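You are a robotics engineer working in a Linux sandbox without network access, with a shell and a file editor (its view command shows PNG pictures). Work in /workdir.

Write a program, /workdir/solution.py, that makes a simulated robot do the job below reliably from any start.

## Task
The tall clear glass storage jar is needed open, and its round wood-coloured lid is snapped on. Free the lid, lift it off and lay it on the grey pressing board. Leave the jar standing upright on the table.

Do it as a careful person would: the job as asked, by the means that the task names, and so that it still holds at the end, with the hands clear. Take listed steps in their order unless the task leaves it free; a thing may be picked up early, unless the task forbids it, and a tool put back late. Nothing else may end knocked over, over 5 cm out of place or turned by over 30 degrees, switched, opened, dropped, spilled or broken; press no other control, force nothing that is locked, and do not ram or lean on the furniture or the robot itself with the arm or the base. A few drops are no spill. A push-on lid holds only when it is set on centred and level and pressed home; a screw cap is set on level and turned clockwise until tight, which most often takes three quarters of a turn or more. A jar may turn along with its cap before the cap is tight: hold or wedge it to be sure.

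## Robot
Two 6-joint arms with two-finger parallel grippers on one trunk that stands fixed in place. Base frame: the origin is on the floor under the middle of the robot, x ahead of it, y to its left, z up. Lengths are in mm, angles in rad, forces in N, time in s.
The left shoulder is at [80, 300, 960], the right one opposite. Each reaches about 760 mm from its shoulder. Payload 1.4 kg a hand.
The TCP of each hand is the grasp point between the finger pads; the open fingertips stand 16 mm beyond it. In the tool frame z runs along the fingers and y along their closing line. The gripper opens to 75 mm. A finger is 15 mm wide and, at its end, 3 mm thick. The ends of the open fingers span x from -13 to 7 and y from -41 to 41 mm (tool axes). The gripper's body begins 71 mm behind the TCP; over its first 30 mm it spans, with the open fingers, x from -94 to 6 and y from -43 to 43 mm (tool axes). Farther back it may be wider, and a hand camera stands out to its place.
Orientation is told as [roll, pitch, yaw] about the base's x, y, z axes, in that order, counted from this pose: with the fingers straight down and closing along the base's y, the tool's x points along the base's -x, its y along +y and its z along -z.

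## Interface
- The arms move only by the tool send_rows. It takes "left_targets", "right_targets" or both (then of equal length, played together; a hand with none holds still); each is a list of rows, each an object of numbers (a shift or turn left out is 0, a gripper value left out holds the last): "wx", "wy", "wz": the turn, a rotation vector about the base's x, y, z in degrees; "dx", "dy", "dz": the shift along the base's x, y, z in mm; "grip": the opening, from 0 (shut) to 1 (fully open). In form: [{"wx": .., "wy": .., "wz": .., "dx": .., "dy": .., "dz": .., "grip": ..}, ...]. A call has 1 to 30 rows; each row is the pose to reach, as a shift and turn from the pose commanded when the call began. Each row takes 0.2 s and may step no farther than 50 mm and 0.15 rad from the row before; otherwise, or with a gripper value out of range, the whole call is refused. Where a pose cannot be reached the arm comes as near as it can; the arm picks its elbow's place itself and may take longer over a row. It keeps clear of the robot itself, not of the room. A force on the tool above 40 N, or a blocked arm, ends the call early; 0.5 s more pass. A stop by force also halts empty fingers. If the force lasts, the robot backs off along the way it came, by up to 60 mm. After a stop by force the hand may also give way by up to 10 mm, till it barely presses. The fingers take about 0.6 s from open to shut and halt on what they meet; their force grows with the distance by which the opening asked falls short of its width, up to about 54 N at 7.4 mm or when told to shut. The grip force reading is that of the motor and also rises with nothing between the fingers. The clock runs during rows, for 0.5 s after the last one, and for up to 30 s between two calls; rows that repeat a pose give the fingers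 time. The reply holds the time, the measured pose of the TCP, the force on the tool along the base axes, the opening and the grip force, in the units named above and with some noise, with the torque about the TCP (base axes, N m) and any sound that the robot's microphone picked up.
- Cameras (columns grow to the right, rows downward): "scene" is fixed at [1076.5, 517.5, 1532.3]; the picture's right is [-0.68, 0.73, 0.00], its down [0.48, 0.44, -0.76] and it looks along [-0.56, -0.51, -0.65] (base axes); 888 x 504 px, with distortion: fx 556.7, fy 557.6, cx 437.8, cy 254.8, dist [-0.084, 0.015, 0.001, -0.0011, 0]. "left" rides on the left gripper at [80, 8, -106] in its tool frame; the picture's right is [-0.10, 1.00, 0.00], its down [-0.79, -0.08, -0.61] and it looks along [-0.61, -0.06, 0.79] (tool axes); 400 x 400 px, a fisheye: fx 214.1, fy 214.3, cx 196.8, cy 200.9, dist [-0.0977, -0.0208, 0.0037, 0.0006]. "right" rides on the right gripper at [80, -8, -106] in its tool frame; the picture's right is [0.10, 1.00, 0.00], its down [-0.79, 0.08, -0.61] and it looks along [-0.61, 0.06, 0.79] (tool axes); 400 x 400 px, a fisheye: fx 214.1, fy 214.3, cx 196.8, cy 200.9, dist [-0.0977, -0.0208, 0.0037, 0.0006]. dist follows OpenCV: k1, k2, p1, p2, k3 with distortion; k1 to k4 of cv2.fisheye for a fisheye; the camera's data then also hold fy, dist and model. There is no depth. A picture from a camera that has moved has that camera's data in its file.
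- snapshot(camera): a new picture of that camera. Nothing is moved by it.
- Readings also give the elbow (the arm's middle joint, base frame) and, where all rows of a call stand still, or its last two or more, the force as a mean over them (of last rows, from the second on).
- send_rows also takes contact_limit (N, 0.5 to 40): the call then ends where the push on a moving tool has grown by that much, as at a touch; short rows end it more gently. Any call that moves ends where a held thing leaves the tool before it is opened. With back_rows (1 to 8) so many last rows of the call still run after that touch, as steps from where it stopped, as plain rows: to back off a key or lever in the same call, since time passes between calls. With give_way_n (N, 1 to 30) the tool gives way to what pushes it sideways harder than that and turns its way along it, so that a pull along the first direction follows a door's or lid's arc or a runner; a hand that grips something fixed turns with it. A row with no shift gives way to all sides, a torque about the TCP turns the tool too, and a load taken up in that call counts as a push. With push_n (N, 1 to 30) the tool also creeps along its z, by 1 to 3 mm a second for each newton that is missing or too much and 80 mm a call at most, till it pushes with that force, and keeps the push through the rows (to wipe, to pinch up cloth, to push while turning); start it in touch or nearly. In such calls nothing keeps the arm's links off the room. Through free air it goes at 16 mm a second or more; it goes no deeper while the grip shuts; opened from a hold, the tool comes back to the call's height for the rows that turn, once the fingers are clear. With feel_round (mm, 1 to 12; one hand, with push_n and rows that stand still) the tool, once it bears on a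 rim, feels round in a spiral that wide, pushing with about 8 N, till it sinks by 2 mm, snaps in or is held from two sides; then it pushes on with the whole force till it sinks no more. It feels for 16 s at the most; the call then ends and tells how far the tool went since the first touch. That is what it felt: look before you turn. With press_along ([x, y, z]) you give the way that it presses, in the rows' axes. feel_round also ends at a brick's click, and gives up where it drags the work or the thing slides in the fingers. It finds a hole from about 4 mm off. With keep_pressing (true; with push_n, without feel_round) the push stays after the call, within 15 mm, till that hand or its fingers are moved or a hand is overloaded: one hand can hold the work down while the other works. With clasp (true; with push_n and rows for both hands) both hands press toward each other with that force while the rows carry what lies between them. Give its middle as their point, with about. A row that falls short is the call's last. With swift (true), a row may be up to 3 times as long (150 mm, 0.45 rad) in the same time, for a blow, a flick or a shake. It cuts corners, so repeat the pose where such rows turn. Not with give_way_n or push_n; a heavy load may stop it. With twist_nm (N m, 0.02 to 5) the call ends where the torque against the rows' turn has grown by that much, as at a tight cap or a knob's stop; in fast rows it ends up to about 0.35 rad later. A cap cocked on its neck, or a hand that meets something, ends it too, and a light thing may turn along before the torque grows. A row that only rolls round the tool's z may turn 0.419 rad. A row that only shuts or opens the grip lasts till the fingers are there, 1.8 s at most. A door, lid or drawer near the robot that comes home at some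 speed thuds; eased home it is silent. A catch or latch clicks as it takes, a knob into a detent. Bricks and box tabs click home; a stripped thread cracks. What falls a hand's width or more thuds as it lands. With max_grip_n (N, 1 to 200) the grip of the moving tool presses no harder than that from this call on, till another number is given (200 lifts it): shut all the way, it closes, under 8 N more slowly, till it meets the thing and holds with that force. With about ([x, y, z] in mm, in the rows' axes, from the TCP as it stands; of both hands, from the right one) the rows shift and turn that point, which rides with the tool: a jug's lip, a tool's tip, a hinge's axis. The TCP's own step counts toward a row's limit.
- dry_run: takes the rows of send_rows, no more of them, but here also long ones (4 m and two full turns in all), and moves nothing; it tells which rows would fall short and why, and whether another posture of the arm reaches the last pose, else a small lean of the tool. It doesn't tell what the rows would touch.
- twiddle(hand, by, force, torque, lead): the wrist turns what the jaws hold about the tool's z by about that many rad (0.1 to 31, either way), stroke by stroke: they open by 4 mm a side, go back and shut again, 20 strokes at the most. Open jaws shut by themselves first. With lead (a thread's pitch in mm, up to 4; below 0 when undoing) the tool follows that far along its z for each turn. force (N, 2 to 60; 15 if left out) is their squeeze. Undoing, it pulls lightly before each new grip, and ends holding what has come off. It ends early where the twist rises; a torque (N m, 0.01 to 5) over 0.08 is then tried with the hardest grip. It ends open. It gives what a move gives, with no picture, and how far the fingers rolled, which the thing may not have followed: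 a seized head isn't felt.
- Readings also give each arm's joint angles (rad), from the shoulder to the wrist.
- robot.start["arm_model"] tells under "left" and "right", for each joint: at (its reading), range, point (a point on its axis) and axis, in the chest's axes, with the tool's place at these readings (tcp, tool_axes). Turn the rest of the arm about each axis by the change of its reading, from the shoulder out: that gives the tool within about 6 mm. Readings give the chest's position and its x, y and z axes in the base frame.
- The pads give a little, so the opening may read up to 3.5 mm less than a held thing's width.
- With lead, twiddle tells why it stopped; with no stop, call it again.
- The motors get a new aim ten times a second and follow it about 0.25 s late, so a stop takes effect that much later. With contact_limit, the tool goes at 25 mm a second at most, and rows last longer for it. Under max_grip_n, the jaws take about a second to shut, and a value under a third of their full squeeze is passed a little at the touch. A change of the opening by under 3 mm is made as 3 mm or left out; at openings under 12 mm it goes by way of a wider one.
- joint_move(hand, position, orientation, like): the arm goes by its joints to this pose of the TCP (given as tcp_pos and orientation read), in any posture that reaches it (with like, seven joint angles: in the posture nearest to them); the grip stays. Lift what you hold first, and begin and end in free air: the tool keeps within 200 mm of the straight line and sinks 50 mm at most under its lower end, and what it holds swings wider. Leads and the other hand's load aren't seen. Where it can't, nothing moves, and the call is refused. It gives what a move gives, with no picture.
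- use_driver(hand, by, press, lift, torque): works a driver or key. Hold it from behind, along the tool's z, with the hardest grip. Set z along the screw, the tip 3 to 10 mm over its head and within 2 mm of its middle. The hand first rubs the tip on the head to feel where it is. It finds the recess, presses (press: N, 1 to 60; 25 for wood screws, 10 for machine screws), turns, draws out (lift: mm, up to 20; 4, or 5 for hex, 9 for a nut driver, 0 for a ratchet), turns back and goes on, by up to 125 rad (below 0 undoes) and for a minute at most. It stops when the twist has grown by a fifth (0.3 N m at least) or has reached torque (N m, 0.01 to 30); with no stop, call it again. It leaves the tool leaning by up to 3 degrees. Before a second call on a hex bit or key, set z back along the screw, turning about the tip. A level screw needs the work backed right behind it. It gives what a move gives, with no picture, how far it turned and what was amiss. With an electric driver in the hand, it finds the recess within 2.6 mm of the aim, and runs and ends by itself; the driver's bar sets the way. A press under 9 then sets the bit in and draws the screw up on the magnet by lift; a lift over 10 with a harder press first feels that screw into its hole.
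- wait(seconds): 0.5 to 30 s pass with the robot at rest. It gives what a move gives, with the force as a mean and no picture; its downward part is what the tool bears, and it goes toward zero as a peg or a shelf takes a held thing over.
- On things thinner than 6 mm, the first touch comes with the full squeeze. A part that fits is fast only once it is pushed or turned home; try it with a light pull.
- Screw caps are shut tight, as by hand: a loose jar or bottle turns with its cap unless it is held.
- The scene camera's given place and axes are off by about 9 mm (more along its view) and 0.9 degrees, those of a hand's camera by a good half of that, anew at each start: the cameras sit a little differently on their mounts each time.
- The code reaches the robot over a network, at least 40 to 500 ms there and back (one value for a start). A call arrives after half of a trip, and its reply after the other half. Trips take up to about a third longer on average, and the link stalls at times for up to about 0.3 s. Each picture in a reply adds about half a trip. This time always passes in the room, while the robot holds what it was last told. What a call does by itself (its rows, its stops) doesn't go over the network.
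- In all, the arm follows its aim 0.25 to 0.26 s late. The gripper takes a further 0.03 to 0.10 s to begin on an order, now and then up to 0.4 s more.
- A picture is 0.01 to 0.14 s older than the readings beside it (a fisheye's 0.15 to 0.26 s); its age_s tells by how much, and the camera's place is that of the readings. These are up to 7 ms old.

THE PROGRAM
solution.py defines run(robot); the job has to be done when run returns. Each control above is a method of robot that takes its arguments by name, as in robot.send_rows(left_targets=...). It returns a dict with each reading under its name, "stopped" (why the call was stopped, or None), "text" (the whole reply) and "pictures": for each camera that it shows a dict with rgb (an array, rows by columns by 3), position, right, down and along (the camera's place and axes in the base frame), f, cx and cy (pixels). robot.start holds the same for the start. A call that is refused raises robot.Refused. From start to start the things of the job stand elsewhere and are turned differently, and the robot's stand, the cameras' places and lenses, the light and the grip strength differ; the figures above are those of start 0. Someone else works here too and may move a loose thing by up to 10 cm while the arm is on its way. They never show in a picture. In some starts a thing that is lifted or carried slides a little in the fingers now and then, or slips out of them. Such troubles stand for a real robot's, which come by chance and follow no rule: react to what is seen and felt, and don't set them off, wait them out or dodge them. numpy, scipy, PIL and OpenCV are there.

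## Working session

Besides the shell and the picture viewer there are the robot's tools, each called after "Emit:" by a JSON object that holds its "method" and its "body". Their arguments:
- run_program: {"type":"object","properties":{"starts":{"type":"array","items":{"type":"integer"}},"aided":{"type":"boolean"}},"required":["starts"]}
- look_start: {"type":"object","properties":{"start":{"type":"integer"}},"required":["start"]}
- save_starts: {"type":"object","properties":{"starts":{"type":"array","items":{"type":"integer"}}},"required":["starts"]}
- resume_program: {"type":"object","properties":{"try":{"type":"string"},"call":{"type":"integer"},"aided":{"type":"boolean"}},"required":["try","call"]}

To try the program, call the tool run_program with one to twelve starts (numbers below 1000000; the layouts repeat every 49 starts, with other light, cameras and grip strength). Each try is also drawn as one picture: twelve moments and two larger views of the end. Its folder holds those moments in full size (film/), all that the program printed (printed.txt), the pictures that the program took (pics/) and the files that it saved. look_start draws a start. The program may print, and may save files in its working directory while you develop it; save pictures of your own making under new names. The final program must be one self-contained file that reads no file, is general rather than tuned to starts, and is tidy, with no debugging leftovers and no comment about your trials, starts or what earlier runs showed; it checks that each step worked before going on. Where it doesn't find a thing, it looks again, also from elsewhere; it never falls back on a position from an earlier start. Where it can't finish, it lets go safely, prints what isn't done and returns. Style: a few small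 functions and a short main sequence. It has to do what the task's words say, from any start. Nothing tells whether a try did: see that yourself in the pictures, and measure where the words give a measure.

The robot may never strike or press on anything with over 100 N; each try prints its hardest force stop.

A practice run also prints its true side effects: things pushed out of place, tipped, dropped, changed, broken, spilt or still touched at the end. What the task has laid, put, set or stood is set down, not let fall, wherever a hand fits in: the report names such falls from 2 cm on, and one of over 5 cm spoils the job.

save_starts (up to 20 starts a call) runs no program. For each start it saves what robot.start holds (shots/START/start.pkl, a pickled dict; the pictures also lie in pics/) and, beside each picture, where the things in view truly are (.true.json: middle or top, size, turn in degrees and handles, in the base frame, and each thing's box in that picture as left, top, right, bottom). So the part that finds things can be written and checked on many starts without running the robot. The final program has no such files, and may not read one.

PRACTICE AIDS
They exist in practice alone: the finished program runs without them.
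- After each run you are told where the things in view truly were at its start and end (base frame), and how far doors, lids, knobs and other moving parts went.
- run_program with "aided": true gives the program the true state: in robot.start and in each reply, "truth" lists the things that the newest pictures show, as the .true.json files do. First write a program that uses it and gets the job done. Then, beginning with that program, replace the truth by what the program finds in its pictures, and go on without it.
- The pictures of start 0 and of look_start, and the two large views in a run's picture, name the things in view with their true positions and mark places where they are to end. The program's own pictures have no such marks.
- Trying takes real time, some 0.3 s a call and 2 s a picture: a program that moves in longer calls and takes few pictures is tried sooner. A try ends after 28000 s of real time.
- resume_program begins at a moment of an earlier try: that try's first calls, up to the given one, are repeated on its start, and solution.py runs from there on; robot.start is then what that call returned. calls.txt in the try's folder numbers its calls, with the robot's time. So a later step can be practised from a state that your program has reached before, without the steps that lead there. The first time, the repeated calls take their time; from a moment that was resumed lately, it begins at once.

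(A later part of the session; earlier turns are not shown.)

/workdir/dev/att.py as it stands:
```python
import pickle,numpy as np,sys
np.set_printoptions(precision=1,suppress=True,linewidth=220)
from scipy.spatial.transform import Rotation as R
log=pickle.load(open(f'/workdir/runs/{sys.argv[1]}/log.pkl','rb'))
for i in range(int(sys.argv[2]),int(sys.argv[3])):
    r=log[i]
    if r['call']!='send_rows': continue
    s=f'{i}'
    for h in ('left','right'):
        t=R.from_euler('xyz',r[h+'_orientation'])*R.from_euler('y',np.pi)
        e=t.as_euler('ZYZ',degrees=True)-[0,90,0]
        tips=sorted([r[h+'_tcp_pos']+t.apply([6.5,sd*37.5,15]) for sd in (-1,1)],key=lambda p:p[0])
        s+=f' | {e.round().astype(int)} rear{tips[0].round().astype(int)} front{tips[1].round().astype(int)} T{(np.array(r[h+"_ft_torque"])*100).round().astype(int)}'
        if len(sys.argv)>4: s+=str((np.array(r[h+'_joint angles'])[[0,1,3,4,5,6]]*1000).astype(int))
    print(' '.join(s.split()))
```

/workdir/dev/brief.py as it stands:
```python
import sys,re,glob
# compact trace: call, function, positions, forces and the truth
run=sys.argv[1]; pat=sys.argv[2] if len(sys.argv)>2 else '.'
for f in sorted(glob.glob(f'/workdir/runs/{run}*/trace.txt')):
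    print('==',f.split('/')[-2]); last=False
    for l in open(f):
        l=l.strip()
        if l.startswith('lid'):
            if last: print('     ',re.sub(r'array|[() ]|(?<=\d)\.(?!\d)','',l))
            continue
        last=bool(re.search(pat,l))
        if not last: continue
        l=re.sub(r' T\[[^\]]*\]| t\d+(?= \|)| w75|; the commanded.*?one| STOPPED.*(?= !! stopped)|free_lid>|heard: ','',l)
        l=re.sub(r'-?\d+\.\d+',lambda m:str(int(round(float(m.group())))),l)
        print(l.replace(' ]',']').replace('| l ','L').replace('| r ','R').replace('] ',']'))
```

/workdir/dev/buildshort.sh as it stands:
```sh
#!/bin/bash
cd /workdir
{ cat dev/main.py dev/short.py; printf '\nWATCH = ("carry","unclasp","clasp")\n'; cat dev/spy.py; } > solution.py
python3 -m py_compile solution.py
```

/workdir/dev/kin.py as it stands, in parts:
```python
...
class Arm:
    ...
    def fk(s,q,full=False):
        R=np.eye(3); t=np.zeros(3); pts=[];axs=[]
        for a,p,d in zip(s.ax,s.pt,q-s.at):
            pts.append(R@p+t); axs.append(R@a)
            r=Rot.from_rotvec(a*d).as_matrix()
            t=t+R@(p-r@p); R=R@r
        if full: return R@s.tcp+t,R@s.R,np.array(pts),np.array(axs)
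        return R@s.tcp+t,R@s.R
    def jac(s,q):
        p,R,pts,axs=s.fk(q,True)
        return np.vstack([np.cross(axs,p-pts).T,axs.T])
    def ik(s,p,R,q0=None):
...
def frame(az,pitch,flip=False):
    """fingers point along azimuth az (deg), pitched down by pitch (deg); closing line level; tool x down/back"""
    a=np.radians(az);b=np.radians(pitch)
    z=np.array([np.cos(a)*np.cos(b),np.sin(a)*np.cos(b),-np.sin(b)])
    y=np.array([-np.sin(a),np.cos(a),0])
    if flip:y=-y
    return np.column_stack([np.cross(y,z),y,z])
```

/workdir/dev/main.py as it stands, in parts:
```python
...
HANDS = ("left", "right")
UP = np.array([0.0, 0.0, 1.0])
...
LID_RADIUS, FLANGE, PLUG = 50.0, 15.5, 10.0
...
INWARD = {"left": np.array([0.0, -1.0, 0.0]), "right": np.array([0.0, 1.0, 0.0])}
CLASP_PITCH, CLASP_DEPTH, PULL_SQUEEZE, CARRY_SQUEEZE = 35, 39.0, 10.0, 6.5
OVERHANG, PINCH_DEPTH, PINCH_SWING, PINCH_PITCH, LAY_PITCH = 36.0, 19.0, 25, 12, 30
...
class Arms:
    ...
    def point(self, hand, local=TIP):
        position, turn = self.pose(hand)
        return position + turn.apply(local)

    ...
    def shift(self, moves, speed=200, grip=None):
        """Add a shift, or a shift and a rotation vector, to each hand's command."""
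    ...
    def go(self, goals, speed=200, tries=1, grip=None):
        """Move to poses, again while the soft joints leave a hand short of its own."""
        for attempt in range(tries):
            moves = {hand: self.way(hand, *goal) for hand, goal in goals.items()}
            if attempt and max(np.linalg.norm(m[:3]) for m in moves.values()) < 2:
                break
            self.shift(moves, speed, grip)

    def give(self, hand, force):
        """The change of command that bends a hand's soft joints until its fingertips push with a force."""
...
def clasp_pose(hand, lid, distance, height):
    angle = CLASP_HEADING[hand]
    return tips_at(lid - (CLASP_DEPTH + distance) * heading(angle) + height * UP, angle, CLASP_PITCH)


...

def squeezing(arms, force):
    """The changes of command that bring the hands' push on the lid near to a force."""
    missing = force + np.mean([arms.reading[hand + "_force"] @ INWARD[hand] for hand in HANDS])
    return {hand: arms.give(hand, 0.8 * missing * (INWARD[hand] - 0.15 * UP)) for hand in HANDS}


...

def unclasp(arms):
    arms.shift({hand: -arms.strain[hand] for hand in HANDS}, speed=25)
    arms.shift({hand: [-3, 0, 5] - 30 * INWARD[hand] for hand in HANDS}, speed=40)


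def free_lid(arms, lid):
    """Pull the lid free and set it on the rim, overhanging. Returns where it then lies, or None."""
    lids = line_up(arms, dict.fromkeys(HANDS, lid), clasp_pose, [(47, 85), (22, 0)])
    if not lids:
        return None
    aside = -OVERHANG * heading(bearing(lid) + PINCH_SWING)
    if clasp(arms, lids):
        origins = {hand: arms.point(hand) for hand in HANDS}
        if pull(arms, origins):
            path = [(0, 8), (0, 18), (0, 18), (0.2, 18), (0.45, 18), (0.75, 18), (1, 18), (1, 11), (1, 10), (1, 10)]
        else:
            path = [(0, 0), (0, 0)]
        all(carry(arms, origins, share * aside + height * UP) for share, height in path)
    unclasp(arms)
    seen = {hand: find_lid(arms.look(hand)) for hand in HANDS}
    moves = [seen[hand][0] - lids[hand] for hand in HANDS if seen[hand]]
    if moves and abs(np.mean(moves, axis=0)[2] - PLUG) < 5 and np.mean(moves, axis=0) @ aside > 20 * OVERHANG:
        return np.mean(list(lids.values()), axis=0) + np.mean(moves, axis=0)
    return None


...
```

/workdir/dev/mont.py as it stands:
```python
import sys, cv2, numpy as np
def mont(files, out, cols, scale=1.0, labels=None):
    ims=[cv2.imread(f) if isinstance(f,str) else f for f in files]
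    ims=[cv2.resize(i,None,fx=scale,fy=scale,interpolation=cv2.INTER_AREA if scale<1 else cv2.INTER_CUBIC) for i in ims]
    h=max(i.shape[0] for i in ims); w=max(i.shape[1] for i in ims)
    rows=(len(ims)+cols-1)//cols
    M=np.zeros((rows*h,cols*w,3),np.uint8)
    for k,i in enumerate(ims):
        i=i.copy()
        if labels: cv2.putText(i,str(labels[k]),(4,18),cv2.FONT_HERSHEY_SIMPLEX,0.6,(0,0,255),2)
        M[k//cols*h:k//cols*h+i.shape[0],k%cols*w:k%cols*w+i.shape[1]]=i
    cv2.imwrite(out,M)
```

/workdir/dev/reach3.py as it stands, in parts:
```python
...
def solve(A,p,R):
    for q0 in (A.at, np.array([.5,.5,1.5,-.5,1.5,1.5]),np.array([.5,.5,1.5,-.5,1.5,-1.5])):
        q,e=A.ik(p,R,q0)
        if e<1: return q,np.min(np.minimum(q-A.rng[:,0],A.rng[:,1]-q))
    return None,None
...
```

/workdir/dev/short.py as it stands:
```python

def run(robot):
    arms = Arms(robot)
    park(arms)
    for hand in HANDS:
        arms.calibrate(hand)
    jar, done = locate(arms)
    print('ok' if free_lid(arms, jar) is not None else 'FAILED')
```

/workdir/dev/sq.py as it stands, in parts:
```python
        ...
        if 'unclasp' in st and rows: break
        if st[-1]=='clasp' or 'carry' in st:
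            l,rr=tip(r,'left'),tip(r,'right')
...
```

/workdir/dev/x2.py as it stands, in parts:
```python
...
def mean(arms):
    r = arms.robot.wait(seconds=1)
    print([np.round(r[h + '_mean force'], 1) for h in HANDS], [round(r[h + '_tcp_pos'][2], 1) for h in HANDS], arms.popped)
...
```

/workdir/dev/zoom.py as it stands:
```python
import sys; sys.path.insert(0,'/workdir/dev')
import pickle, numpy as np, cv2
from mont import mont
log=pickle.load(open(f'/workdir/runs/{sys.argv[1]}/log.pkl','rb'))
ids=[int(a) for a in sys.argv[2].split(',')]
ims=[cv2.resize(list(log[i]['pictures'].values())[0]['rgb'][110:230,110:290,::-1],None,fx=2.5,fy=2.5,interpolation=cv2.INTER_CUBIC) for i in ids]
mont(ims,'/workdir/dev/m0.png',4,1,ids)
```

```bash
cd /workdir && python3 - <<'E'
import pickle,json,glob,numpy as np
out=[]
for i in range(49):
    t=json.load(open(glob.glob(f'shots/{i}/pics/*scene*.true.json')[0]))
    t=t if isinstance(t,list) else t.get('things',t)
    d={x['name']:x for x in t}
    g=lambda n:np.array((d[n].get('centre') or d[n].get('top'))[:2]).astype(int).tolist() if n in d else None
    out.append((g('lid'),g('sewing machine'),g('iron')))
    if i==0: print(d.get('sewing machine'),d.get('iron'))
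print(' '.join(f'{i}:{o[0]}m{o[1]}' .replace(' ','') for i,o in enumerate(out)))
print(sorted(set(str(o[2]) for o in out)))
E
cat > dev/stiff.py <<'E'
import sys; sys.path.insert(0,'/workdir/dev')
from kin import *
np.set_printoptions(precision=2,suppress=True,linewidth=200)
K=np.array([80,80,80,10,10,10])*1e3
TIP=np.array([6.5,0,15.])
def ana(side,lid,az,pitch):
    A=Arm(side); R=frame(az,pitch); tip=np.array([*lid,920.])-39*np.array([np.cos(np.radians(az)),np.sin(np.radians(az)),0])
    b=np.arctan2(tip[1]-A.pt[0][1],tip[0]-60)
    q,e=A.ik(tip-R@TIP,R,np.array([-b,0.3,1.8,0.2,1.0,-0.5]))
    p,Q,pts,axs=A.fk(q,True); J=np.cross(axs,tip-pts).T
    C=J@np.diag(1/K)@J.T
    return q,e,C,J[2],pts
if __name__=='__main__':
  for lid in [(351,-100),(469,-134),(440,0),(380,66),(575,111),(520,28)]:
    for azl,azr,pitch in [(-70,70,32),(-70,70,20),(-70,70,10),(-80,80,10)]:
        s=f'{lid} {azl} {pitch}:'
        for side,az in(('left',azl),('right',azr)):
            q,e,C,lv,pts=ana(side,lid,az,pitch)
            s+=f' | e{e:.0f} Czz{C[2,2]:.1f} Cyz{C[1,2]:.1f} Cyy{C[1,1]:.1f} lev{lv[1:5].astype(int)} j5,6,7{np.degrees(q[3:]).astype(int)} w{pts[3].astype(int)}'
        print(' '.join(s.split()))
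E
python3 dev/stiff.py
```

```text
None None
0:[469,-134]mNone 1:[421,-18]mNone 2:[469,110]mNone 3:[517,28]mNone 4:[392,7]mNone 5:[575,111]mNone 6:[441,7]mNone 7:[424,-30]mNone 8:[460,24]mNone 9:[526,-25]mNone 10:[371,-51]mNone 11:[462,-39]mNone 12:[485,51]mNone 13:[477,-92]mNone 14:[437,-43]mNone 15:[351,-100]mNone 16:[396,78]mNone 17:[448,-139]mNone 18:[362,67]m[707,-463] 19:[379,66]mNone 20:[490,-116]mNone 21:[458,-180]mNone 22:[507,46]mNone 23:[568,-51]mNone 24:[525,58]mNone 25:[421,15]mNone 26:[388,-94]mNone 27:[498,81]mNone 28:[433,2]mNone 29:[488,-101]mNone 30:[456,-155]mNone 31:[511,-45]mNone 32:[435,-14]mNone 33:[483,-1]mNone 34:[456,-91]mNone 35:[429,137]mNone 36:[363,-37]mNone 37:[460,-156]mNone 38:[476,-19]mNone 39:[520,30]mNone 40:[341,-120]mNone 41:[395,-59]mNone 42:[433,-78]mNone 43:[427,-10]mNone 44:[465,-83]mNone 45:[430,-100]mNone 46:[547,-122]mNone 47:[401,-41]mNone 48:[450,69]mNone
['None']
(351, -100) -70 32: | e0 Czz7.6 Cyz-3.8 Cyy4.1 lev[-434 -398 -177 -28] j5,6,7[ -8 69 -13] w[ 251 100 1100] | e0 Czz4.4 Cyz1.8 Cyy2.9 lev[-283 -342 -111 -84] j5,6,7[ 13 43 -41] w[ 248 -264 1116]
(351, -100) -70 20: | e0 Czz8.6 Cyz-3.4 Cyy3.1 lev[-432 -397 -206 -24] j5,6,7[-32 65 -9] w[ 236 128 1057] | e0 Czz4.6 Cyz1.3 Cyy2.3 lev[-270 -331 -120 -90] j5,6,7[ -6 31 -36] w[ 229 -285 1077]
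(351, -100) -70 10: | e0 Czz9.1 Cyz-2.7 Cyy2.4 lev[-430 -374 -223 -15] j5,6,7[-55 63 -5] w[ 226 145 1015] | e0 Czz4.0 Cyz0.7 Cyy1.8 lev[-260 -295 -127 -69] j5,6,7[-35 23 -24] w[ 213 -297 1033]
(351, -100) -80 10: | e0 Czz7.8 Cyz-2.2 Cyy2.0 lev[-425 -355 -196 -26] j5,6,7[-51 48 -9] w[ 257 149 1018] | e0 Czz3.9 Cyz1.0 Cyy1.7 lev[-260 -263 -74 -126] j5,6,7[ -6 13 -48] w[ 266 -304 1056]
(469, -134) -70 32: | e0 Czz8.6 Cyz-3.3 Cyy4.6 lev[-536 -404 -167 -39] j5,6,7[ 2 63 -18] w[ 365 58 1102] | e0 Czz4.8 Cyz1.5 Cyy4.0 lev[-379 -318 -84 -101] j5,6,7[ 23 37 -53] w[ 374 -291 1122]
(469, -134) -70 20: | e0 Czz9.6 Cyz-2.9 Cyy3.7 lev[-534 -409 -195 -33] j5,6,7[-22 58 -12] w[ 348 86 1058] | e0 Czz5.0 Cyz1.2 Cyy3.4 lev[-369 -309 -93 -112] j5,6,7[ 5 26 -47] w[ 356 -312 1086]
(469, -134) -70 10: | e0 Czz10.0 Cyz-2.2 Cyy3.1 lev[-532 -397 -211 -20] j5,6,7[-44 55 -6] w[ 338 103 1016] | e0 Czz4.7 Cyz0.6 Cyy2.9 lev[-362 -290 -104 -93] j5,6,7[-21 17 -33] w[ 336 -324 1043]
(469, -134) -80 10: | e0 Czz8.8 Cyz-1.9 Cyy2.8 lev[-529 -380 -183 -32] j5,6,7[-37 42 -11] w[ 371 108 1020] | e0 Czz5.1 Cyz1.2 Cyy2.8 lev[-366 -255 -38 -157] j5,6,7[ 23 10 -68] w[ 405 -336 1069]
(440, 0) -70 32: | e0 Czz6.4 Cyz-2.5 Cyy3.9 lev[-422 -370 -143 -61] j5,6,7[ 2 52 -28] w[ 332 178 1108] | e0 Czz6.4 Cyz2.5 Cyy3.9 lev[-422 -370 -143 -61] j5,6,7[ 2 52 -28] w[ 332 -178 1108]
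(440, 0) -70 20: | e0 Czz6.9 Cyz-1.9 Cyy3.0 lev[-416 -364 -164 -56] j5,6,7[-22 44 -21] w[ 313 203 1065] | e0 Czz6.9 Cyz1.9 Cyy3.0 lev[-416 -364 -164 -56] j5,6,7[-22 44 -21] w[ 313 -203 1065]
(440, 0) -70 10: | e0 Czz6.8 Cyz-1.3 Cyy2.5 lev[-411 -339 -177 -36] j5,6,7[-47 39 -12] w[ 301 218 1021] | e0 Czz6.8 Cyz1.3 Cyy2.5 lev[-411 -339 -177 -36] j5,6,7[-47 39 -12] w[ 300 -219 1021]
(440, 0) -80 10: | e0 Czz5.7 Cyz-1.1 Cyy2.2 lev[-409 -319 -141 -58] j5,6,7[-36 27 -20] w[ 337 223 1029] | e0 Czz5.7 Cyz1.1 Cyy2.2 lev[-409 -319 -141 -58] j5,6,7[-36 27 -20] w[ 337 -223 1029]
(380, 66) -70 32: | e0 Czz5.1 Cyz-2.1 Cyy3.2 lev[-330 -353 -126 -73] j5,6,7[ 6 47 -35] w[ 274 236 1112] | e0 Czz7.1 Cyz3.4 Cyy3.9 lev[-425 -390 -168 -39] j5,6,7[ -5 63 -17] w[ 276 -127 1102]
(380, 66) -70 20: | e0 Czz5.3 Cyz-1.5 Cyy2.4 lev[-320 -343 -141 -73] j5,6,7[-16 37 -28] w[ 254 259 1071] | e0 Czz8.0 Cyz2.9 Cyy3.0 lev[-421 -387 -194 -34] j5,6,7[-30 58 -12] w[ 259 -154 1059]
(380, 66) -70 10: | e0 Czz4.9 Cyz-0.9 Cyy1.9 lev[-312 -308 -150 -51] j5,6,7[-44 30 -17] w[ 240 272 1026] | e0 Czz8.3 Cyz2.2 Cyy2.4 lev[-418 -362 -210 -20] j5,6,7[-54 54 -7] w[ 248 -171 1016]
(380, 66) -80 10: | e0 Czz4.2 Cyz-0.9 Cyy1.7 lev[-311 -283 -108 -89] j5,6,7[-26 18 -31] w[ 282 277 1041] | e0 Czz6.9 Cyz1.8 Cyy2.0 lev[-413 -341 -179 -35] j5,6,7[-48 40 -11] w[ 281 -174 1020]
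(575, 111) -70 32: | e0 Czz6.2 Cyz-1.6 Cyy5.2 lev[-491 -338 -92 -97] j5,6,7[ 30 39 -49] w[ 477 269 1120] | e0 Czz9.2 Cyz2.6 Cyy5.4 lev[-600 -403 -153 -52] j5,6,7[ 18 56 -24] w[ 468 -72 1105]
(575, 111) -70 20: | e0 Czz6.6 Cyz-1.2 Cyy4.5 lev[-484 -339 -107 -101] j5,6,7[ 8 28 -41] w[ 457 292 1081] | e0 Czz10.0 Cyz2.3 Cyy4.6 lev[-597 -414 -178 -46] j5,6,7[ -7 50 -17] w[ 450 -99 1062]
(575, 111) -70 10: | e0 Czz6.3 Cyz-0.6 Cyy4.0 lev[-479 -329 -120 -76] j5,6,7[-19 21 -26] w[ 438 306 1036] | e0 Czz10.3 Cyz1.7 Cyy4.0 lev[-594 -409 -193 -28] j5,6,7[-30 46 -9] w[ 438 -116 1018]
(575, 111) -80 10: | e0 Czz6.3 Cyz-1.0 Cyy3.9 lev[-482 -303 -69 -131] j5,6,7[ 15 12 -50] w[ 492 314 1059] | e0 Czz9.2 Cyz1.4 Cyy3.8 lev[-593 -392 -163 -43] j5,6,7[-20 34 -14] w[ 474 -122 1023]
(520, 28) -70 32: | e0 Czz6.6 Cyz-2.0 Cyy4.5 lev[-474 -362 -125 -74] j5,6,7[ 12 46 -36] w[ 414 197 1112] | e0 Czz7.4 Cyz2.4 Cyy4.6 lev[-505 -379 -141 -62] j5,6,7[ 9 51 -29] w[ 413 -149 1108]
(520, 28) -70 20: | e0 Czz7.0 Cyz-1.6 Cyy3.7 lev[-468 -360 -145 -71] j5,6,7[-11 38 -27] w[ 394 222 1070] | e0 Czz8.0 Cyz1.9 Cyy3.8 lev[-500 -380 -163 -56] j5,6,7[-15 44 -21] w[ 393 -175 1065]
(520, 28) -70 10: | e0 Czz6.9 Cyz-1.0 Cyy3.3 lev[-463 -343 -157 -47] j5,6,7[-37 32 -16] w[ 379 237 1025] | e0 Czz8.0 Cyz1.3 Cyy3.3 lev[-496 -365 -177 -35] j5,6,7[-39 39 -12] w[ 381 -191 1021]
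(520, 28) -80 10: | e0 Czz6.0 Cyz-0.9 Cyy3.0 lev[-463 -324 -119 -76] j5,6,7[-21 21 -26] w[ 419 243 1036] | e0 Czz7.0 Cyz1.1 Cyy3.1 lev[-495 -346 -143 -56] j5,6,7[-28 27 -19] w[ 417 -196 1028]
```

```bash
cd /workdir && python3 - <<'E'
s=open('dev/main.py').read()
a=s.index('def squeezing'); b=s.index('def unclasp')
s=s[:a]+'''def squeezing(arms):
    """The changes of command that bring the hands' push on the lid near to SQUEEZE."""
    missing = SQUEEZE + np.mean([arms.reading[hand + "_force"] @ INWARD[hand] for hand in HANDS])
    return {hand: arms.give(hand, 0.9 * missing * (INWARD[hand] - 0.15 * UP)) for hand in HANDS}


def clasp(arms, lids):
    """Close in until both hands bear on the lid's side, then squeeze."""
    for gap in range(14, -20, -3):
        arms.go({hand: clasp_pose(hand, lids[hand] - gap * INWARD[hand], 0, -3) for hand in HANDS}, speed=25)
        if gap > 7:
            arms.strain = {hand: np.zeros(6) for hand in HANDS}
        elif sum(arms.strain[hand][:3] @ INWARD[hand] for hand in HANDS) > 16:
            arms.shift(squeezing(arms), speed=25)
            return True
    return False


def carry(arms, origins, offset):
    """Move the clasping hands to an offset from their origins. Tells whether they still hold the lid level."""
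    ways = {hand: origins[hand] + offset - arms.point(hand) for hand in HANDS}
    common = np.mean(list(ways.values()), axis=0)
    spread = (arms.reading["left_ft_torque"][2] - arms.reading["right_ft_torque"][2]) / 2
    tighten = np.clip(15 * spread, 0, 4)            # this torque grows as the rear fingers lose their load
    slack = 3 if offset[:2].any() else 0
    lag = {hand: ways[hand][2] - common[2] for hand in HANDS}
    arms.shift({hand: common + (lag[hand] - np.clip(lag[hand], -slack, slack)) * UP + tighten * INWARD[hand] for hand in HANDS}, speed=25)
    skew = (arms.point("left") - origins["left"]) - (arms.point("right") - origins["right"])
    return np.abs(skew).max() < 18


def pull(arms, origins):
    """Pull the clasped lid up, evenly and ever harder, until its seal has let go."""
    for _ in range(8):
        if arms.popped or max(arms.point(hand)[2] - origins[hand][2] for hand in HANDS) > PLUG:
            break
        arms.shift({hand: arms.give(hand, 1.2 * UP) for hand in HANDS}, speed=25)
    return arms.popped


'''+s[b:]
s=s.replace("CLASP_PITCH, CLASP_DEPTH, PULL_SQUEEZE, CARRY_SQUEEZE = 35, 39.0, 10.0, 6.5","CLASP_PITCH, CLASP_DEPTH, SQUEEZE = 35, 39.0, 12.0")
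open('dev/main.py','w').write(s)
E
echo "    park(arms)" >> dev/short.py; sed -i 's/WATCH = ("carry",/WATCH = ("pull","carry",/' dev/buildshort.sh; sed -i "s/if st\[-1\]=='clasp' or 'carry' in st/if st[-1] in('clasp','pull') or 'carry' in st/" dev/sq.py; dev/buildshort.sh
```

```text
(no output)
```

Emit:
{"method": "run_program", "body": {"starts": [113,0,21,5,114,117,35], "aided": true}}

```text
start 113: the program ran to its end; ended at 58 s after 57 calls; force stops 0; side effects: none; picture: runs/025_start113/film.png
truly, at the start (base frame, mm): glass storage jar middle [351.0, -100.0, 832.0], turned 167.0 degrees; pressing board top [669.0, 70.0, 761.0], turned 174.0 degrees; lid middle [351.0, -100.0, 917.0], turned 167.0 degrees
truly, at the end (base frame, mm): glass storage jar middle [360.0, -101.0, 832.0], turned 168.0 degrees; pressing board top [669.0, 70.0, 761.0], turned 174.0 degrees; lid middle [324.0, -84.0, 927.0], turned 169.0 degrees
ok

start 0: the program ran to its end; ended at 45 s after 57 calls; force stops 0; side effects: none; picture: runs/025_start0/film.png
truly, at the start (base frame, mm): glass storage jar middle [469.0, -134.0, 832.0], turned 67.0 degrees; pressing board top [803.0, 134.0, 761.0], turned 82.0 degrees; lid middle [469.0, -134.0, 917.0], turned 67.0 degrees
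truly, at the end (base frame, mm): glass storage jar middle [472.0, -134.0, 832.0], turned 67.0 degrees; pressing board top [803.0, 134.0, 761.0], turned 82.0 degrees; lid middle [441.0, -119.0, 927.0], turned 68.0 degrees
truly, parts that move: accessory drawer slides from 0 (shut) to 56 (open) mm: 0 at the start, 0 to 0 on the way, 0 at the end
ok

start 21: the program ran to its end; ended at 53 s after 60 calls; force stops 0; side effects: none; picture: runs/025_start21/film.png
truly, at the start (base frame, mm): glass storage jar middle [458.0, -180.0, 832.0], turned 179.0 degrees; pressing board top [800.0, 71.0, 761.0], turned 83.0 degrees; lid middle [458.0, -180.0, 917.0], turned 179.0 degrees
truly, at the end (base frame, mm): glass storage jar middle [463.0, -182.0, 832.0], turned 179.0 degrees; pressing board top [800.0, 71.0, 761.0], turned 83.0 degrees; lid middle [459.0, -178.0, 923.0], turned -176.0 degrees
truly, parts that move: accessory drawer slides from 0 (shut) to 56 (open) mm: 0 at the start, 0 to 0 on the way, 0 at the end
FAILED

start 5: the program ran to its end; ended at 69 s after 58 calls; force stops 0; side effects: none; picture: runs/025_start5/film.png
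truly, at the start (base frame, mm): glass storage jar middle [575.0, 111.0, 832.0], turned 61.0 degrees; pressing board top [810.0, 160.0, 761.0], turned -90.0 degrees; lid middle [575.0, 111.0, 917.0], turned 61.0 degrees
truly, at the end (base frame, mm): glass storage jar middle [580.0, 112.0, 832.0], turned 59.0 degrees; pressing board top [810.0, 160.0, 761.0], turned -90.0 degrees; lid middle [542.0, 107.0, 927.0], turned 59.0 degrees
truly, parts that move: iron heat dial turns from 0 (shut) to 270 (open) degrees: 0 at the start, 0 to 0 on the way, 0 at the end
ok

start 114: the program ran to its end; ended at 58 s after 69 calls; force stops 0; side effects: none; picture: runs/025_start114/film.png
truly, at the start (base frame, mm): glass storage jar middle [396.0, 78.0, 832.0], turned 36.0 degrees; pressing board top [749.0, 153.0, 761.0], turned 0.0 degrees; lid middle [396.0, 78.0, 917.0], turned 36.0 degrees; accessory drawer middle [686.0, -417.0, 778.0], slid to 0.0 (shut 0.0, open 56.0); lower basket panel middle [764.0, -307.0, 821.0], its own corners [[646.0, -210.0, 789.0], [652.0, -414.0, 832.0], [885.0, -406.0, 837.0], [853.0, -264.0, 770.0]], 89% lying open; upper basket panel middle [764.0, -306.0, 822.0], its own corners [[646.0, -209.0, 789.0], [652.0, -413.0, 833.0], [885.0, -404.0, 839.0], [857.0, -258.0, 762.0]], 89% lying open; reverse button middle [762.0, -437.0, 968.0], slid to -0.0 (shut 0.0, open 2.0); start and stop button middle [767.0, -440.0, 936.0], slid to -0.0 (shut 0.0, open 2.0); needle up and down button middle [759.0, -437.0, 989.0], slid to -0.0 (shut 0.0, open 2.0); presser foot middle [805.0, -399.0, 852.0], slid to 1.0 (shut 0.0, open 9.0); speed slider middle [753.0, -494.0, 1004.0], slid to 0.0 (shut 0.0, open 42.0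)
truly, at the end (base frame, mm): glass storage jar middle [400.0, 77.0, 832.0], turned 36.0 degrees; pressing board top [749.0, 153.0, 761.0], turned 0.0 degrees; lid middle [365.0, 80.0, 927.0], turned 35.0 degrees
truly, parts that move: accessory drawer slides from 0 (shut) to 56 (open) mm: 0 at the start, 0 to 0 on the way, 0 at the end; reverse button slides from 0 (shut) to 2 (open) mm: -0 at the start, -0 to -0 on the way, -0 at the end; start and stop button slides from 0 (shut) to 2 (open) mm: -0 at the start, -0 to -0 on the way, -0 at the end; needle up and down button slides from 0 (shut) to 2 (open) mm: -0 at the start, -0 to -0 on the way, -0 at the end; presser foot slides from 0 (shut) to 9 (open) mm: 1 at the start, 1 to 1 on the way, 1 at the end; speed slider slides from 0 (shut) to 42 (open) mm: 0 at the start, 0 to 0 on the way, 0 at the end
ok

start 117: the program ran to its end; ended at 56 s after 59 calls; force stops 0; side effects: none; picture: runs/025_start117/film.png
truly, at the start (base frame, mm): glass storage jar middle [379.0, 66.0, 832.0], turned 122.0 degrees; pressing board top [689.0, 192.0, 761.0], turned 81.0 degrees; lid middle [379.0, 66.0, 917.0], turned 122.0 degrees; accessory drawer middle [636.0, -367.0, 778.0], slid to 0.0 (shut 0.0, open 56.0); lower basket panel middle [714.0, -257.0, 821.0], its own corners [[596.0, -160.0, 789.0], [602.0, -364.0, 832.0], [835.0, -356.0, 837.0], [803.0, -214.0, 770.0]], 89% lying open; upper basket panel middle [714.0, -256.0, 822.0], its own corners [[596.0, -159.0, 789.0], [602.0, -363.0, 833.0], [835.0, -354.0, 839.0], [807.0, -208.0, 762.0]], 89% lying open; speed slider middle [703.0, -444.0, 1004.0], slid to 0.0 (shut 0.0, open 42.0); presser foot middle [755.0, -349.0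, 852.0], slid to 1.0 (shut 0.0, open 9.0); sewing machine middle [707.0, -463.0, 920.0], turned -90.0 degrees; stitch length dial middle [665.0, -611.0, 900.0], turned to 60.0 degrees (shut 0.0, open 120.0); stitch dial middle [683.0, -611.0, 984.0], turned to 0.0 degrees (shut 0.0, open 120.0)
truly, at the end (base frame, mm): glass storage jar middle [387.0, 65.0, 832.0], turned 122.0 degrees; pressing board top [689.0, 192.0, 761.0], turned 81.0 degrees; lid middle [347.0, 74.0, 927.0], turned 122.0 degrees; accessory drawer middle [636.0, -367.0, 778.0], slid to 0.0 (shut 0.0, open 56.0)
truly, parts that move: accessory drawer slides from 0 (shut) to 56 (open) mm: 0 at the start, 0 to 0 on the way, 0 at the end; speed slider slides from 0 (shut) to 42 (open) mm: 0 at the start, 0 to 0 on the way, 0 at the end; presser foot slides from 0 (shut) to 9 (open) mm: 1 at the start, 1 to 1 on the way, 1 at the end; stitch length dial turns from 0 (shut) to 120 (open) degrees: 60 at the start, 60 to 60 on the way, 60 at the end; stitch dial turns from 0 (shut) to 120 (open) degrees: 0 at the start, 0 to 0 on the way, 0 at the end
ok

start 35: the program ran to its end; ended at 56 s after 56 calls; force stops 0; side effects: none; picture: runs/025_start35/film.png
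truly, at the start (base frame, mm): glass storage jar middle [429.0, 137.0, 832.0], turned 23.0 degrees; pressing board top [762.0, 137.0, 761.0], turned 8.0 degrees; lid middle [429.0, 137.0, 917.0], turned 23.0 degrees; accessory drawer middle [736.0, -367.0, 778.0], slid to 0.0 (shut 0.0, open 56.0); lower basket panel middle [814.0, -257.0, 821.0], its own corners [[696.0, -160.0, 789.0], [702.0, -364.0, 832.0], [935.0, -356.0, 837.0], [903.0, -214.0, 770.0]], 89% lying open; upper basket panel middle [814.0, -256.0, 822.0], its own corners [[696.0, -159.0, 789.0], [702.0, -363.0, 833.0], [935.0, -354.0, 839.0], [907.0, -208.0, 762.0]], 89% lying open; speed slider middle [803.0, -444.0, 1004.0], slid to 0.0 (shut 0.0, open 42.0)
truly, at the end (base frame, mm): glass storage jar middle [438.0, 140.0, 832.0], turned 23.0 degrees; pressing board top [762.0, 137.0, 761.0], turned 8.0 degrees; lid middle [398.0, 139.0, 927.0], turned 24.0 degrees
truly, parts that move: accessory drawer slides from 0 (shut) to 56 (open) mm: 0 at the start, 0 to 0 on the way, 0 at the end; speed slider slides from 0 (shut) to 42 (open) mm: 0 at the start, 0 to 0 on the way, 0 at the end
ok
```

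```bash
cd /workdir && python3 dev/sq.py 025 | sed 's/-0 /0 /g'
```

```text
start0 F 10 10 10P 10 9 6 8 8 8 8 8 8 9 | dz 0 0 0 0 -3 -4 -5 -5 -5 -5 -4 -4 -5 | T -4 -5 -5 -12 -6 -11 -4 -8 -6 -6 -8 -2 0 | gap -1 0 | tilt 1 1 1 1 3 5 5 5 5 4 5 5 5
start113 F 12 11 11 12P 10 11 12 10 9 10 10 10 13 14 | dz 0 0 0 -1 -4 -4 -4 -4 -3 -3 -3 -3 -2 -2 | T 2 -6 8 -8 -4 -8 -8 -15 4 -6 -2 15 6 5 | gap -2 0 | tilt 1 1 0 1 4 5 5 5 4 5 4 4 4 4
start114 F 11 12 13 12P 11 12 11 10 10 10 11 11 11 11 | dz 0 0 0 1 1 3 3 3 3 3 3 3 3 2 | T -3 -6 -11 -12 -16 -14 -14 -8 -12 -8 -15 -6 -7 -7 | gap -2 0 | tilt 1 1 1 2 3 5 5 5 5 6 6 6 5 5
start117 F 11 11 12 12P 9 10 10 9 8 9 10 10 10 11 | dz 0 0 -1 0 1 1 1 0 1 0 0 0 0 -1 | T -2 -4 -14 -16 -11 -14 -15 -15 -1 -6 -6 -3 6 2 | gap -2 0 | tilt 1 1 1 1 2 2 2 3 2 2 2 2 2 2
start21 F 10 11 10P 10 9 10 1 -1 -1 -1 -1 0 0 | dz 0 0 0 0 -9 -10 -15 -5 -6 -5 -5 -6 -6 | T 10 3 -1 0 6 -2 7 3 -2 -6 -1 -2 3 | gap -5 10 | tilt 1 1 1 1 9 10 16 14 14 14 14 15 15
start35 F 10 11 11P 9 9 9 8 8 8 8 9 9 9 | dz 0 0 0 3 5 5 5 4 4 4 5 4 3 | T -12 -12 -8 -6 -14 -16 -10 -6 -8 -6 -4 -7 1 | gap -1 0 | tilt 0 0 1 3 5 5 6 5 5 5 6 5 5
start5 F 12 11 9P 8 10 11 9 9 10 8 11 10 10 | dz 0 0 1 1 2 3 2 1 2 2 2 2 2 | T -3 -6 -2 1 -8 -8 -10 -15 -12 -12 -11 -14 -13 | gap -1 0 | tilt 1 1 1 1 2 2 2 2 2 2 2 2 2
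```

```bash
cd /workdir && python3 dev/brief.py 025_start21 'clasp t|pull|carry' | cut -c1-150 | head -12; python3 dev/att.py 025_start21 24 42 j; python3 dev/brief.py 025_start113 'clasp t|pull|carry' | cut -c1-150
```

```text
== 025_start21
27 clasp Ld[-12 -24 13]p[435 -146 948]F[-6 13 1]Rd[-10 23 4]p[442 -223 933]F[-3 -7 -1]=> gla[460 -180 832]t1 lid[461 -180 917]t1
29 pull Ld[3 -4 11]p[436 -146 948]F[-7 12 0]Rd[3 2 5]p[442 -223 934]F[3 -10 0]=> gla[461 -181 832]t1 lid[461 -181 917]t1
31 pull Ld[3 -4 11]p[439 -147 950]F[-5 13 0]Rd[3 2 5]p[445 -223 935]F[-5 -7 -2]!! pop => gla[463 -182 832]t1 lid[464 -181 919]t1
33 <genexpr>>carry Ld[-4 0 6]p[438 -147 951]F[-2 12 -1]Rd[-4 0 6]p[445 -223 937]F[1 -9 -4]=> gla[463 -182 832]t1 lid[464 -181 920]t1
35 <genexpr>>carry Ld[-4 0 15]p[439 -148 961]F[0 9 -2]Rd[-4 1 14]p[445 -223 955]F[0 -9 -2]=> gla[463 -182 832]t0 lid[466 -183 934]t9
37 <genexpr>>carry Ld[-4 0 5]p[437 -146 964]F[0 9 -4]Rd[-4 2 -4]p[444 -221 959]F[3 -11 1]=> gla[463 -182 832]t0 lid[464 -181 937]t10
39 <genexpr>>carry Ld[-9 3 -1]p[426 -136 954]F[-1 1 0]Rd[-9 3 -5]p[437 -222 954]F[0 -1 0]!! stopped in row 4 (left hand): the arm was blocked (hand on
41 <genexpr>>carry Ld[-9 1 10]p[423 -140 965]F[5 -4 0]Rd[-9 3 1]p[427 -217 955]F[3 -2 0]!! stops so far: 1 => gla[463 -182 832]t0 lid[459 -179 923]t14
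43 <genexpr>>carry Ld[-12 5 -1]p[409 -136 962]F[5 -4 0]Rd[-12 6 -1]p[415 -209 953]F[3 -2 1]!! stops so far: 1 => gla[463 -182 832]t0 lid[459 -179 923]
45 <genexpr>>carry Ld[-7 4 1]p[402 -132 964]F[4 -4 1]Rd[-7 4 1]p[408 -204 954]F[3 -2 0]!! stops so far: 1 => gla[463 -182 832]t0 lid[459 -179 923]t14
47 <genexpr>>carry Ld[0 -1 -8]p[402 -133 961]F[2 -2 1]Rd[0 -1 -8]p[409 -205 951]F[2 -1 2]!! stops so far: 1 => gla[463 -182 832]t0 lid[459 -179 923]t1
24 | [-71 31 -1] rear[ 402 -164 934] front[ 472 -139 933] T[ -5 -8 -10][ 777 585 1501 79 1180 -234] | [69 35 -1] rear[ 408 -207 918] front[ 479 -232 920] T[-6 0 8][ -89 216 1937 618 665 -1138]
25 | [-70 31 -1] rear[ 402 -165 934] front[ 473 -139 933] T[ -6 -5 -10][ 777 586 1496 80 1185 -225] | [69 35 -1] rear[ 409 -205 918] front[ 479 -231 920] T[10 5 5][ -84 213 1937 611 674 -1119]
26 | [-70 32 -1] rear[ 403 -165 934] front[ 473 -139 932] T[7 1 4][ 778 593 1478 99 1190 -223] | [68 36 -2] rear[ 410 -204 918] front[ 480 -230 920] T[16 11 -2][ -77 206 1946 592 684 -1107]
27 | [-70 31 -2] rear[ 403 -168 935] front[ 473 -142 933] T[ 2 -3 7][ 780 597 1475 94 1192 -218] | [68 36 -2] rear[ 410 -202 918] front[ 480 -229 920] T[ 16 6 -13][ -70 202 1953 578 688 -1093]
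29 | [-70 31 -2] rear[ 404 -168 935] front[ 474 -142 934] T[6 2 7][ 780 599 1471 94 1194 -216] | [68 36 -2] rear[ 411 -202 919] front[ 481 -229 921] T[10 12 1][ -70 201 1953 574 688 -1089]
31 | [-70 31 -1] rear[ 407 -169 937] front[ 477 -142 936] T[14 12 -4][ 780 600 1463 94 1203 -218] | [67 35 -3] rear[ 414 -202 920] front[ 484 -229 923] T[-9 6 -3][ -70 199 1953 560 689 -1089]
33 | [-70 31 -1] rear[ 407 -169 938] front[ 477 -142 937] T[ 4 8 -5][ 780 600 1461 96 1203 -216] | [67 35 -3] rear[ 414 -202 921] front[ 484 -229 924] T[ 6 -6 -6][ -70 195 1951 562 689 -1091]
35 | [-69 31 -1] rear[ 407 -170 948] front[ 477 -143 947] T[-9 1 4][ 782 590 1443 115 1204 -209] | [66 35 -6] rear[ 415 -202 938] front[ 484 -229 944] T[ -8 -11 -7][ -68 159 1925 602 691 -1100]
37 | [-69 31 -1] rear[ 406 -169 951] front[ 476 -142 950] T[-11 5 -5][ 784 581 1442 131 1210 -208] | [65 34 -7] rear[ 413 -200 942] front[ 483 -227 949] T[-17 -12 -1][ -65 136 1941 586 691 -1094]
39 | [-68 34 -1] rear[ 395 -159 940] front[ 464 -130 939] T[16 2 10][ 794 553 1491 159 1244 -209] | [64 36 -8] rear[ 407 -202 935] front[ 476 -229 944] T[-14 -6 -4][ -58 103 1997 548 723 -1084]
41 | [-69 33 -1] rear[ 391 -163 952] front[ 461 -135 951] T[ 4 -2 2][ 801 532 1494 148 1241 -206] | [65 35 -7] rear[ 396 -196 937] front[ 466 -223 944] T[-9 -1 -4][ -49 73 2028 548 709 -1070]
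== 025_start113
22 clasp Ld[-4 -20 15]p[337 -62 930]F[-4 13 1]Rd[-7 15 6]p[332 -140 934]F[0 -10 2]=> gla[353 -100 832]t1 lid[354 -101 917]t1
24 pull Ld[3 -4 8]p[338 -62 930]F[-4 13 2]Rd[4 2 6]p[333 -140 934]F[-3 -9 1]=> gla[354 -100 832]t1 lid[354 -100 917]t1
26 pull Ld[3 -4 8]p[339 -62 930]F[-4 13 1]Rd[4 2 6]p[334 -140 935]F[-3 -8 0]=> gla[355 -100 832]t0 lid[356 -100 917]t0
28 pull Ld[3 -4 8]p[344 -62 932]F[-2 14 0]Rd[4 2 6]p[338 -140 937]F[-1 -11 -1]!! pop => gla[360 -101 832]t0 lid[361 -101 919]t1
30 <genexpr>>carry Ld[-7 1 6]p[343 -63 934]F[2 10 -2]Rd[-7 1 6]p[338 -140 942]F[3 -10 -2]=> gla[359 -101 832]t0 lid[361 -102 923]t4
32 <genexpr>>carry Ld[-6 1 14]p[338 -62 945]F[0 12 -3]Rd[-6 1 10]p[334 -139 952]F[1 -11 -3]=> gla[359 -101 832]t0 lid[357 -100 933]t5
34 <genexpr>>carry Ld[-2 -1 3]p[337 -62 947]F[0 12 -4]Rd[-2 -1 0]p[332 -139 955]F[0 -12 -2]=> gla[359 -101 832]t0 lid[355 -101 935]t5
36 <genexpr>>carry Ld[-7 3 -1]p[334 -60 952]F[6 8 -4]Rd[-7 3 -1]p[329 -136 960]F[4 -12 1]=> gla[359 -101 832]t0 lid[353 -98 941]t5
38 <genexpr>>carry Ld[-12 5 -6]p[319 -54 944]F[5 7 0]Rd[-12 5 -6]p[314 -130 951]F[4 -11 2]=> gla[359 -101 832]t0 lid[338 -92 932]t4
40 <genexpr>>carry Ld[-6 4 3]p[315 -50 947]F[4 8 -1]Rd[-6 5 3]p[309 -126 954]F[4 -12 1]=> gla[359 -101 832]t0 lid[333 -89 935]t5
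42 <genexpr>>carry Ld[-9 5 0]p[304 -45 945]F[4 8 0]Rd[-9 5 0]p[298 -121 952]F[4 -12 1]=> gla[359 -101 832]t0 lid[322 -83 933]t4
44 <genexpr>>carry Ld[2 0 -5]p[303 -44 943]F[2 10 1]Rd[2 0 -5]p[297 -120 950]F[0 -10 3]=> gla[359 -101 832]t0 lid[321 -83 931]t4
46 <genexpr>>carry Ld[2 -3 -4]p[304 -44 940]F[-1 13 2]Rd[2 1 -4]p[298 -120 946]F[-1 -12 4]=> gla[359 -101 832]t0 lid[322 -82 927]t4
48 <genexpr>>carry Ld[1 -2 0]p[304 -44 940]F[-3 15 2]Rd[1 0 0]p[299 -120 945]F[-3 -12 4]=> gla[360 -101 832]t0 lid[323 -82 927]t4
50 unclasp Ld[6 49 -48]p[306 -42 938]F[-1 4 0]Rd[12 -27 -15]p[301 -122 944]F[-3 -2 1]=> gla[360 -101 832]t0 lid[324 -82 927]t4
52 unclasp Ld[-3 30 5]p[304 -20 946]F[2 -3 0]Rd[-3 -30 5]p[298 -149 948]F[-1 2 -2]=> gla[360 -101 832]t0 lid[324 -84 927]t0
```

```bash
cd /workdir && grep -h "blocked" runs/02[0-5]*/trace.txt | sed 's/.*STOPPED//' | cut -c1-330 | head -3; grep -lE "STOPPED" runs/02[0-5]*/trace.txt; python3 dev/zoom.py 025_start21 20,21,28,32,34,36,38,40; grep -n SNAP runs/025_start21/trace.txt | cut -c1-60; grep -E '^lid|^ +lid' runs/025_start21/trace.txt
```

```text
 stopped in row 4 (left hand): the arm was blocked (hand on something outside); the commanded pose is now the measured one !! stops so far: 1 !! stopped in row 4 (left hand): the arm was blocked (hand on something outside); the commanded pose is now the measured one => gla[463 -182 832] t0 lid[459 -177 924] t16
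runs/025_start21/trace.txt
3:3 calibrate SNAP left gla[458 -180 832] t0 lid[458 -180 91
4:4 calibrate SNAP right gla[458 -180 832] t0 lid[458 -180 9
5:5 locate SNAP scene gla[458 -180 832] t0 lid[458 -180 917]
8:7 free_lid>line_up SNAP left gla[458 -180 832] t0 lid[458 
10:8 free_lid>line_up SNAP right gla[458 -180 832] t0 lid[45
15:12 free_lid>line_up SNAP left gla[458 -180 832] t0 lid[45
17:13 free_lid>line_up SNAP right gla[458 -180 832] t0 lid[4
22:17 free_lid>line_up SNAP left gla[458 -180 832] t0 lid[45
24:18 free_lid>line_up SNAP right gla[458 -180 832] t0 lid[4
49:57 free_lid SNAP left gla[463 -182 832] t0 lid[459 -178 9
51:58 free_lid SNAP right gla[463 -182 832] t0 lid[459 -178 
        lid (array([ 488.1, -146.1,  945.7]), array([-0.,  0.]))
        lid (array([ 453.7, -190.8,  943.8]), array([-4.3, -0.7]))
        lid (array([ 461.2, -181.2,  921.3]), array([-0.5, -2.6]))
        lid (array([ 451.1, -185.1,  936.4]), array([-0.,  0.]))
        lid (array([ 457.9, -180.5,  923.3]), array([0., 1.]))
        lid (array([ 451.3, -185.5,  937.6]), array([ 0., -0.]))
        lid (array([ 457.4, -182.5,  923. ]), array([0. , 0.3]))
        lid (array([ 461.1, -189.2,  944.1]), array([-0.,  0.]))
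        lid NoneTraceback (most recent call last):
  File "/workdir/dev/zoom.py", line 6, in <module>
    ims=[cv2.resize(list(log[i]['pictures'].values())[0]['rgb'][110:230,110:290,::-1],None,fx=2.5,fy=2.5,interpolation=cv2.INTER_CUBIC) for i in ids]
                    ~~~~~~~~~~~~~~~~~~~~~~~~~~~~~~~~~^^^
IndexError: list index out of range
```

```bash
cd /workdir && cat > dev/strain.py <<'E'
import sys; sys.path.insert(0,'/workdir/dev')
from kin import *
import glob
np.set_printoptions(precision=0,suppress=True,linewidth=200)
def pose(r,h): return np.array(r[h+'_tcp_pos'],float),Rot.from_euler('xyz',r[h+'_orientation'])*Rot.from_euler('y',np.pi)
for pre in sys.argv[1:]:
  for f in sorted(glob.glob(f'/workdir/runs/{pre}*/log.pkl')):
    log=pickle.load(open(f,'rb')); cmd={h:pose(log[0],h) for h in('left','right')}; best=(0,); prev=log[0]
    for i,r in enumerate(log):
        if r.get('call')!='send_rows': continue
        for h in cmd:
            if h+'_targets' in r['kw']:
                w=r['kw'][h+'_targets'][-1]
                cmd[h]=(cmd[h][0]+[w['dx'],w['dy'],w['dz']],Rot.from_rotvec([w['wx'],w['wy'],w['wz']],degrees=True)*cmd[h][1])
            rr=prev if r['stopped'] else r
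            p,R=pose(rr,h); e=cmd[h][0]-p; A=Arm(h,log[0]); q=np.array(rr[h+'_joint angles'])[A.idx]
            rot=(cmd[h][1]*R.inv()).as_rotvec()
            dq=np.linalg.solve(A.jac(q),np.r_[e,rot])
            if np.linalg.norm(e)>best[0] and 'free_lid' in str(r['stack']) and 'line_up' not in str(r['stack']): best=(np.linalg.norm(e),i,h,e,np.degrees(np.linalg.norm(rot)).round(),dq*1000)
        if r['stopped']: break
        prev=r
    print(f.split('/')[-2],'%.0f'%best[0],*best[1:])
E
python3 dev/strain.py 025 022 021_start113 021_start115 021_start118 020_start0 024_start0
```

```text
025_start0 48 40 left [-14. -35.  29.] 9.0 [ 47. -24.   2. -98. -71.   6.]
025_start113 70 34 left [ -9. -44.  54.] 14.0 [  44.  -47.  -29. -126.  -93.   15.]
025_start114 76 52 right [-9. 41. 63.] 13.0 [ 49. -66. -60. -58. -89.  12.]
025_start117 76 36 right [-12.  40.  64.] 11.0 [ 48. -66. -85.   3. -94.  20.]
025_start21 63 39 left [-27. -34.  45.] 11.0 [  59.  -80.   62. -146.  -54.   14.]
025_start35 75 33 right [-11.  37.  65.] 10.0 [ 44. -59. -75. -16. -64.   9.]
025_start5 66 35 right [-22.  50.  36.] 10.0 [ 67. -35.   5. -93. -86.  13.]
022_start113 82 40 left [-11. -52.  62.] 17.0 [  47.  -67.  -22. -159. -129.   17.]
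022_start117 67 30 right [-9. 35. 56.] 10.0 [ 38. -52. -85.  14. -93.  11.]
021_start113 137 36 left [ -44.   34. -125.] 26.0 [ 17.  -7. 153. 306.  -8. -19.]
021_start115 76 33 left [-15. -49.  56.] 15.0 [  50.  -62.   -3. -145. -123.   20.]
021_start118 77 37 left [-17. -54.  52.] 15.0 [  58.  -42.  -14. -138. -139.   20.]
020_start0 63 40 left [-17. -42.  44.] 12.0 [  52.  -47.    0. -115.  -97.   15.]
024_start0 53 44 left [ -9. -39.  34.] 11.0 [  40.  -21.  -17. -101.  -92.    6.]
```

```bash
cd /workdir && python3 - <<'E'
s=open('dev/main.py').read()
a=s.index('def carry'); b=s.index('def unclasp')
s=s[:a]+'''def carry(arms, origins, offset, slack=0):
    """Move the clasping hands to an offset from their origins. Tells whether they still hold the lid."""
    ways = {hand: origins[hand] + offset - arms.point(hand) for hand in HANDS}
    common = np.mean(list(ways.values()), axis=0)
    spread = (arms.reading["left_ft_torque"][2] - arms.reading["right_ft_torque"][2]) / 2
    tighten = np.clip(15 * spread, 0, 4)            # this torque grows as the rear fingers lose their load
    lag = {hand: ways[hand][2] - common[2] for hand in HANDS}
    arms.shift({hand: common + (lag[hand] - np.clip(lag[hand], -slack, slack)) * UP + tighten * INWARD[hand] for hand in HANDS}, speed=25)
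    skew = (arms.point("left") - origins["left"]) - (arms.point("right") - origins["right"])
    return np.abs(skew).max() < 18 and not arms.reading["stopped"]


def pull(arms, origins):
    """Pull the clasped lid up, evenly and ever harder, until its seal has let go."""
    for _ in range(8):
        moved = np.mean([arms.point(hand) - origins[hand] for hand in HANDS], axis=0)
        if arms.popped or moved[2] > PLUG:
            break
        arms.shift({hand: [*-moved[:2], arms.give(hand, 1.2 * UP)[2]] for hand in HANDS}, speed=25)
    return arms.popped


'''+s[b:]
s=s.replace('''            path = [(0, 8), (0, 18), (0, 18), (0.2, 18), (0.45, 18), (0.75, 18), (1, 18), (1, 11), (1, 10), (1, 10)]
        else:
            path = [(0, 0), (0, 0)]
        all(carry(arms, origins, share * aside + height * UP) for share, height in path)
''','''            path = [(0, 8, 0), (0, 13, 0), (0, 18, 0), (0, 18, 0), (0.25, 17, 3), (0.5, 17, 3), (0.75, 17, 3), (1, 17, 3), (1, 11, 0), (1, 10, 0), (1, 10, 0)]
        else:
            path = [(0, 0, 0), (0, 0, 0)]
        all(carry(arms, origins, share * aside + height * UP, slack) for share, height, slack in path)
''')
open('dev/main.py','w').write(s)
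E
dev/buildshort.sh
```

```text
(no output)
```

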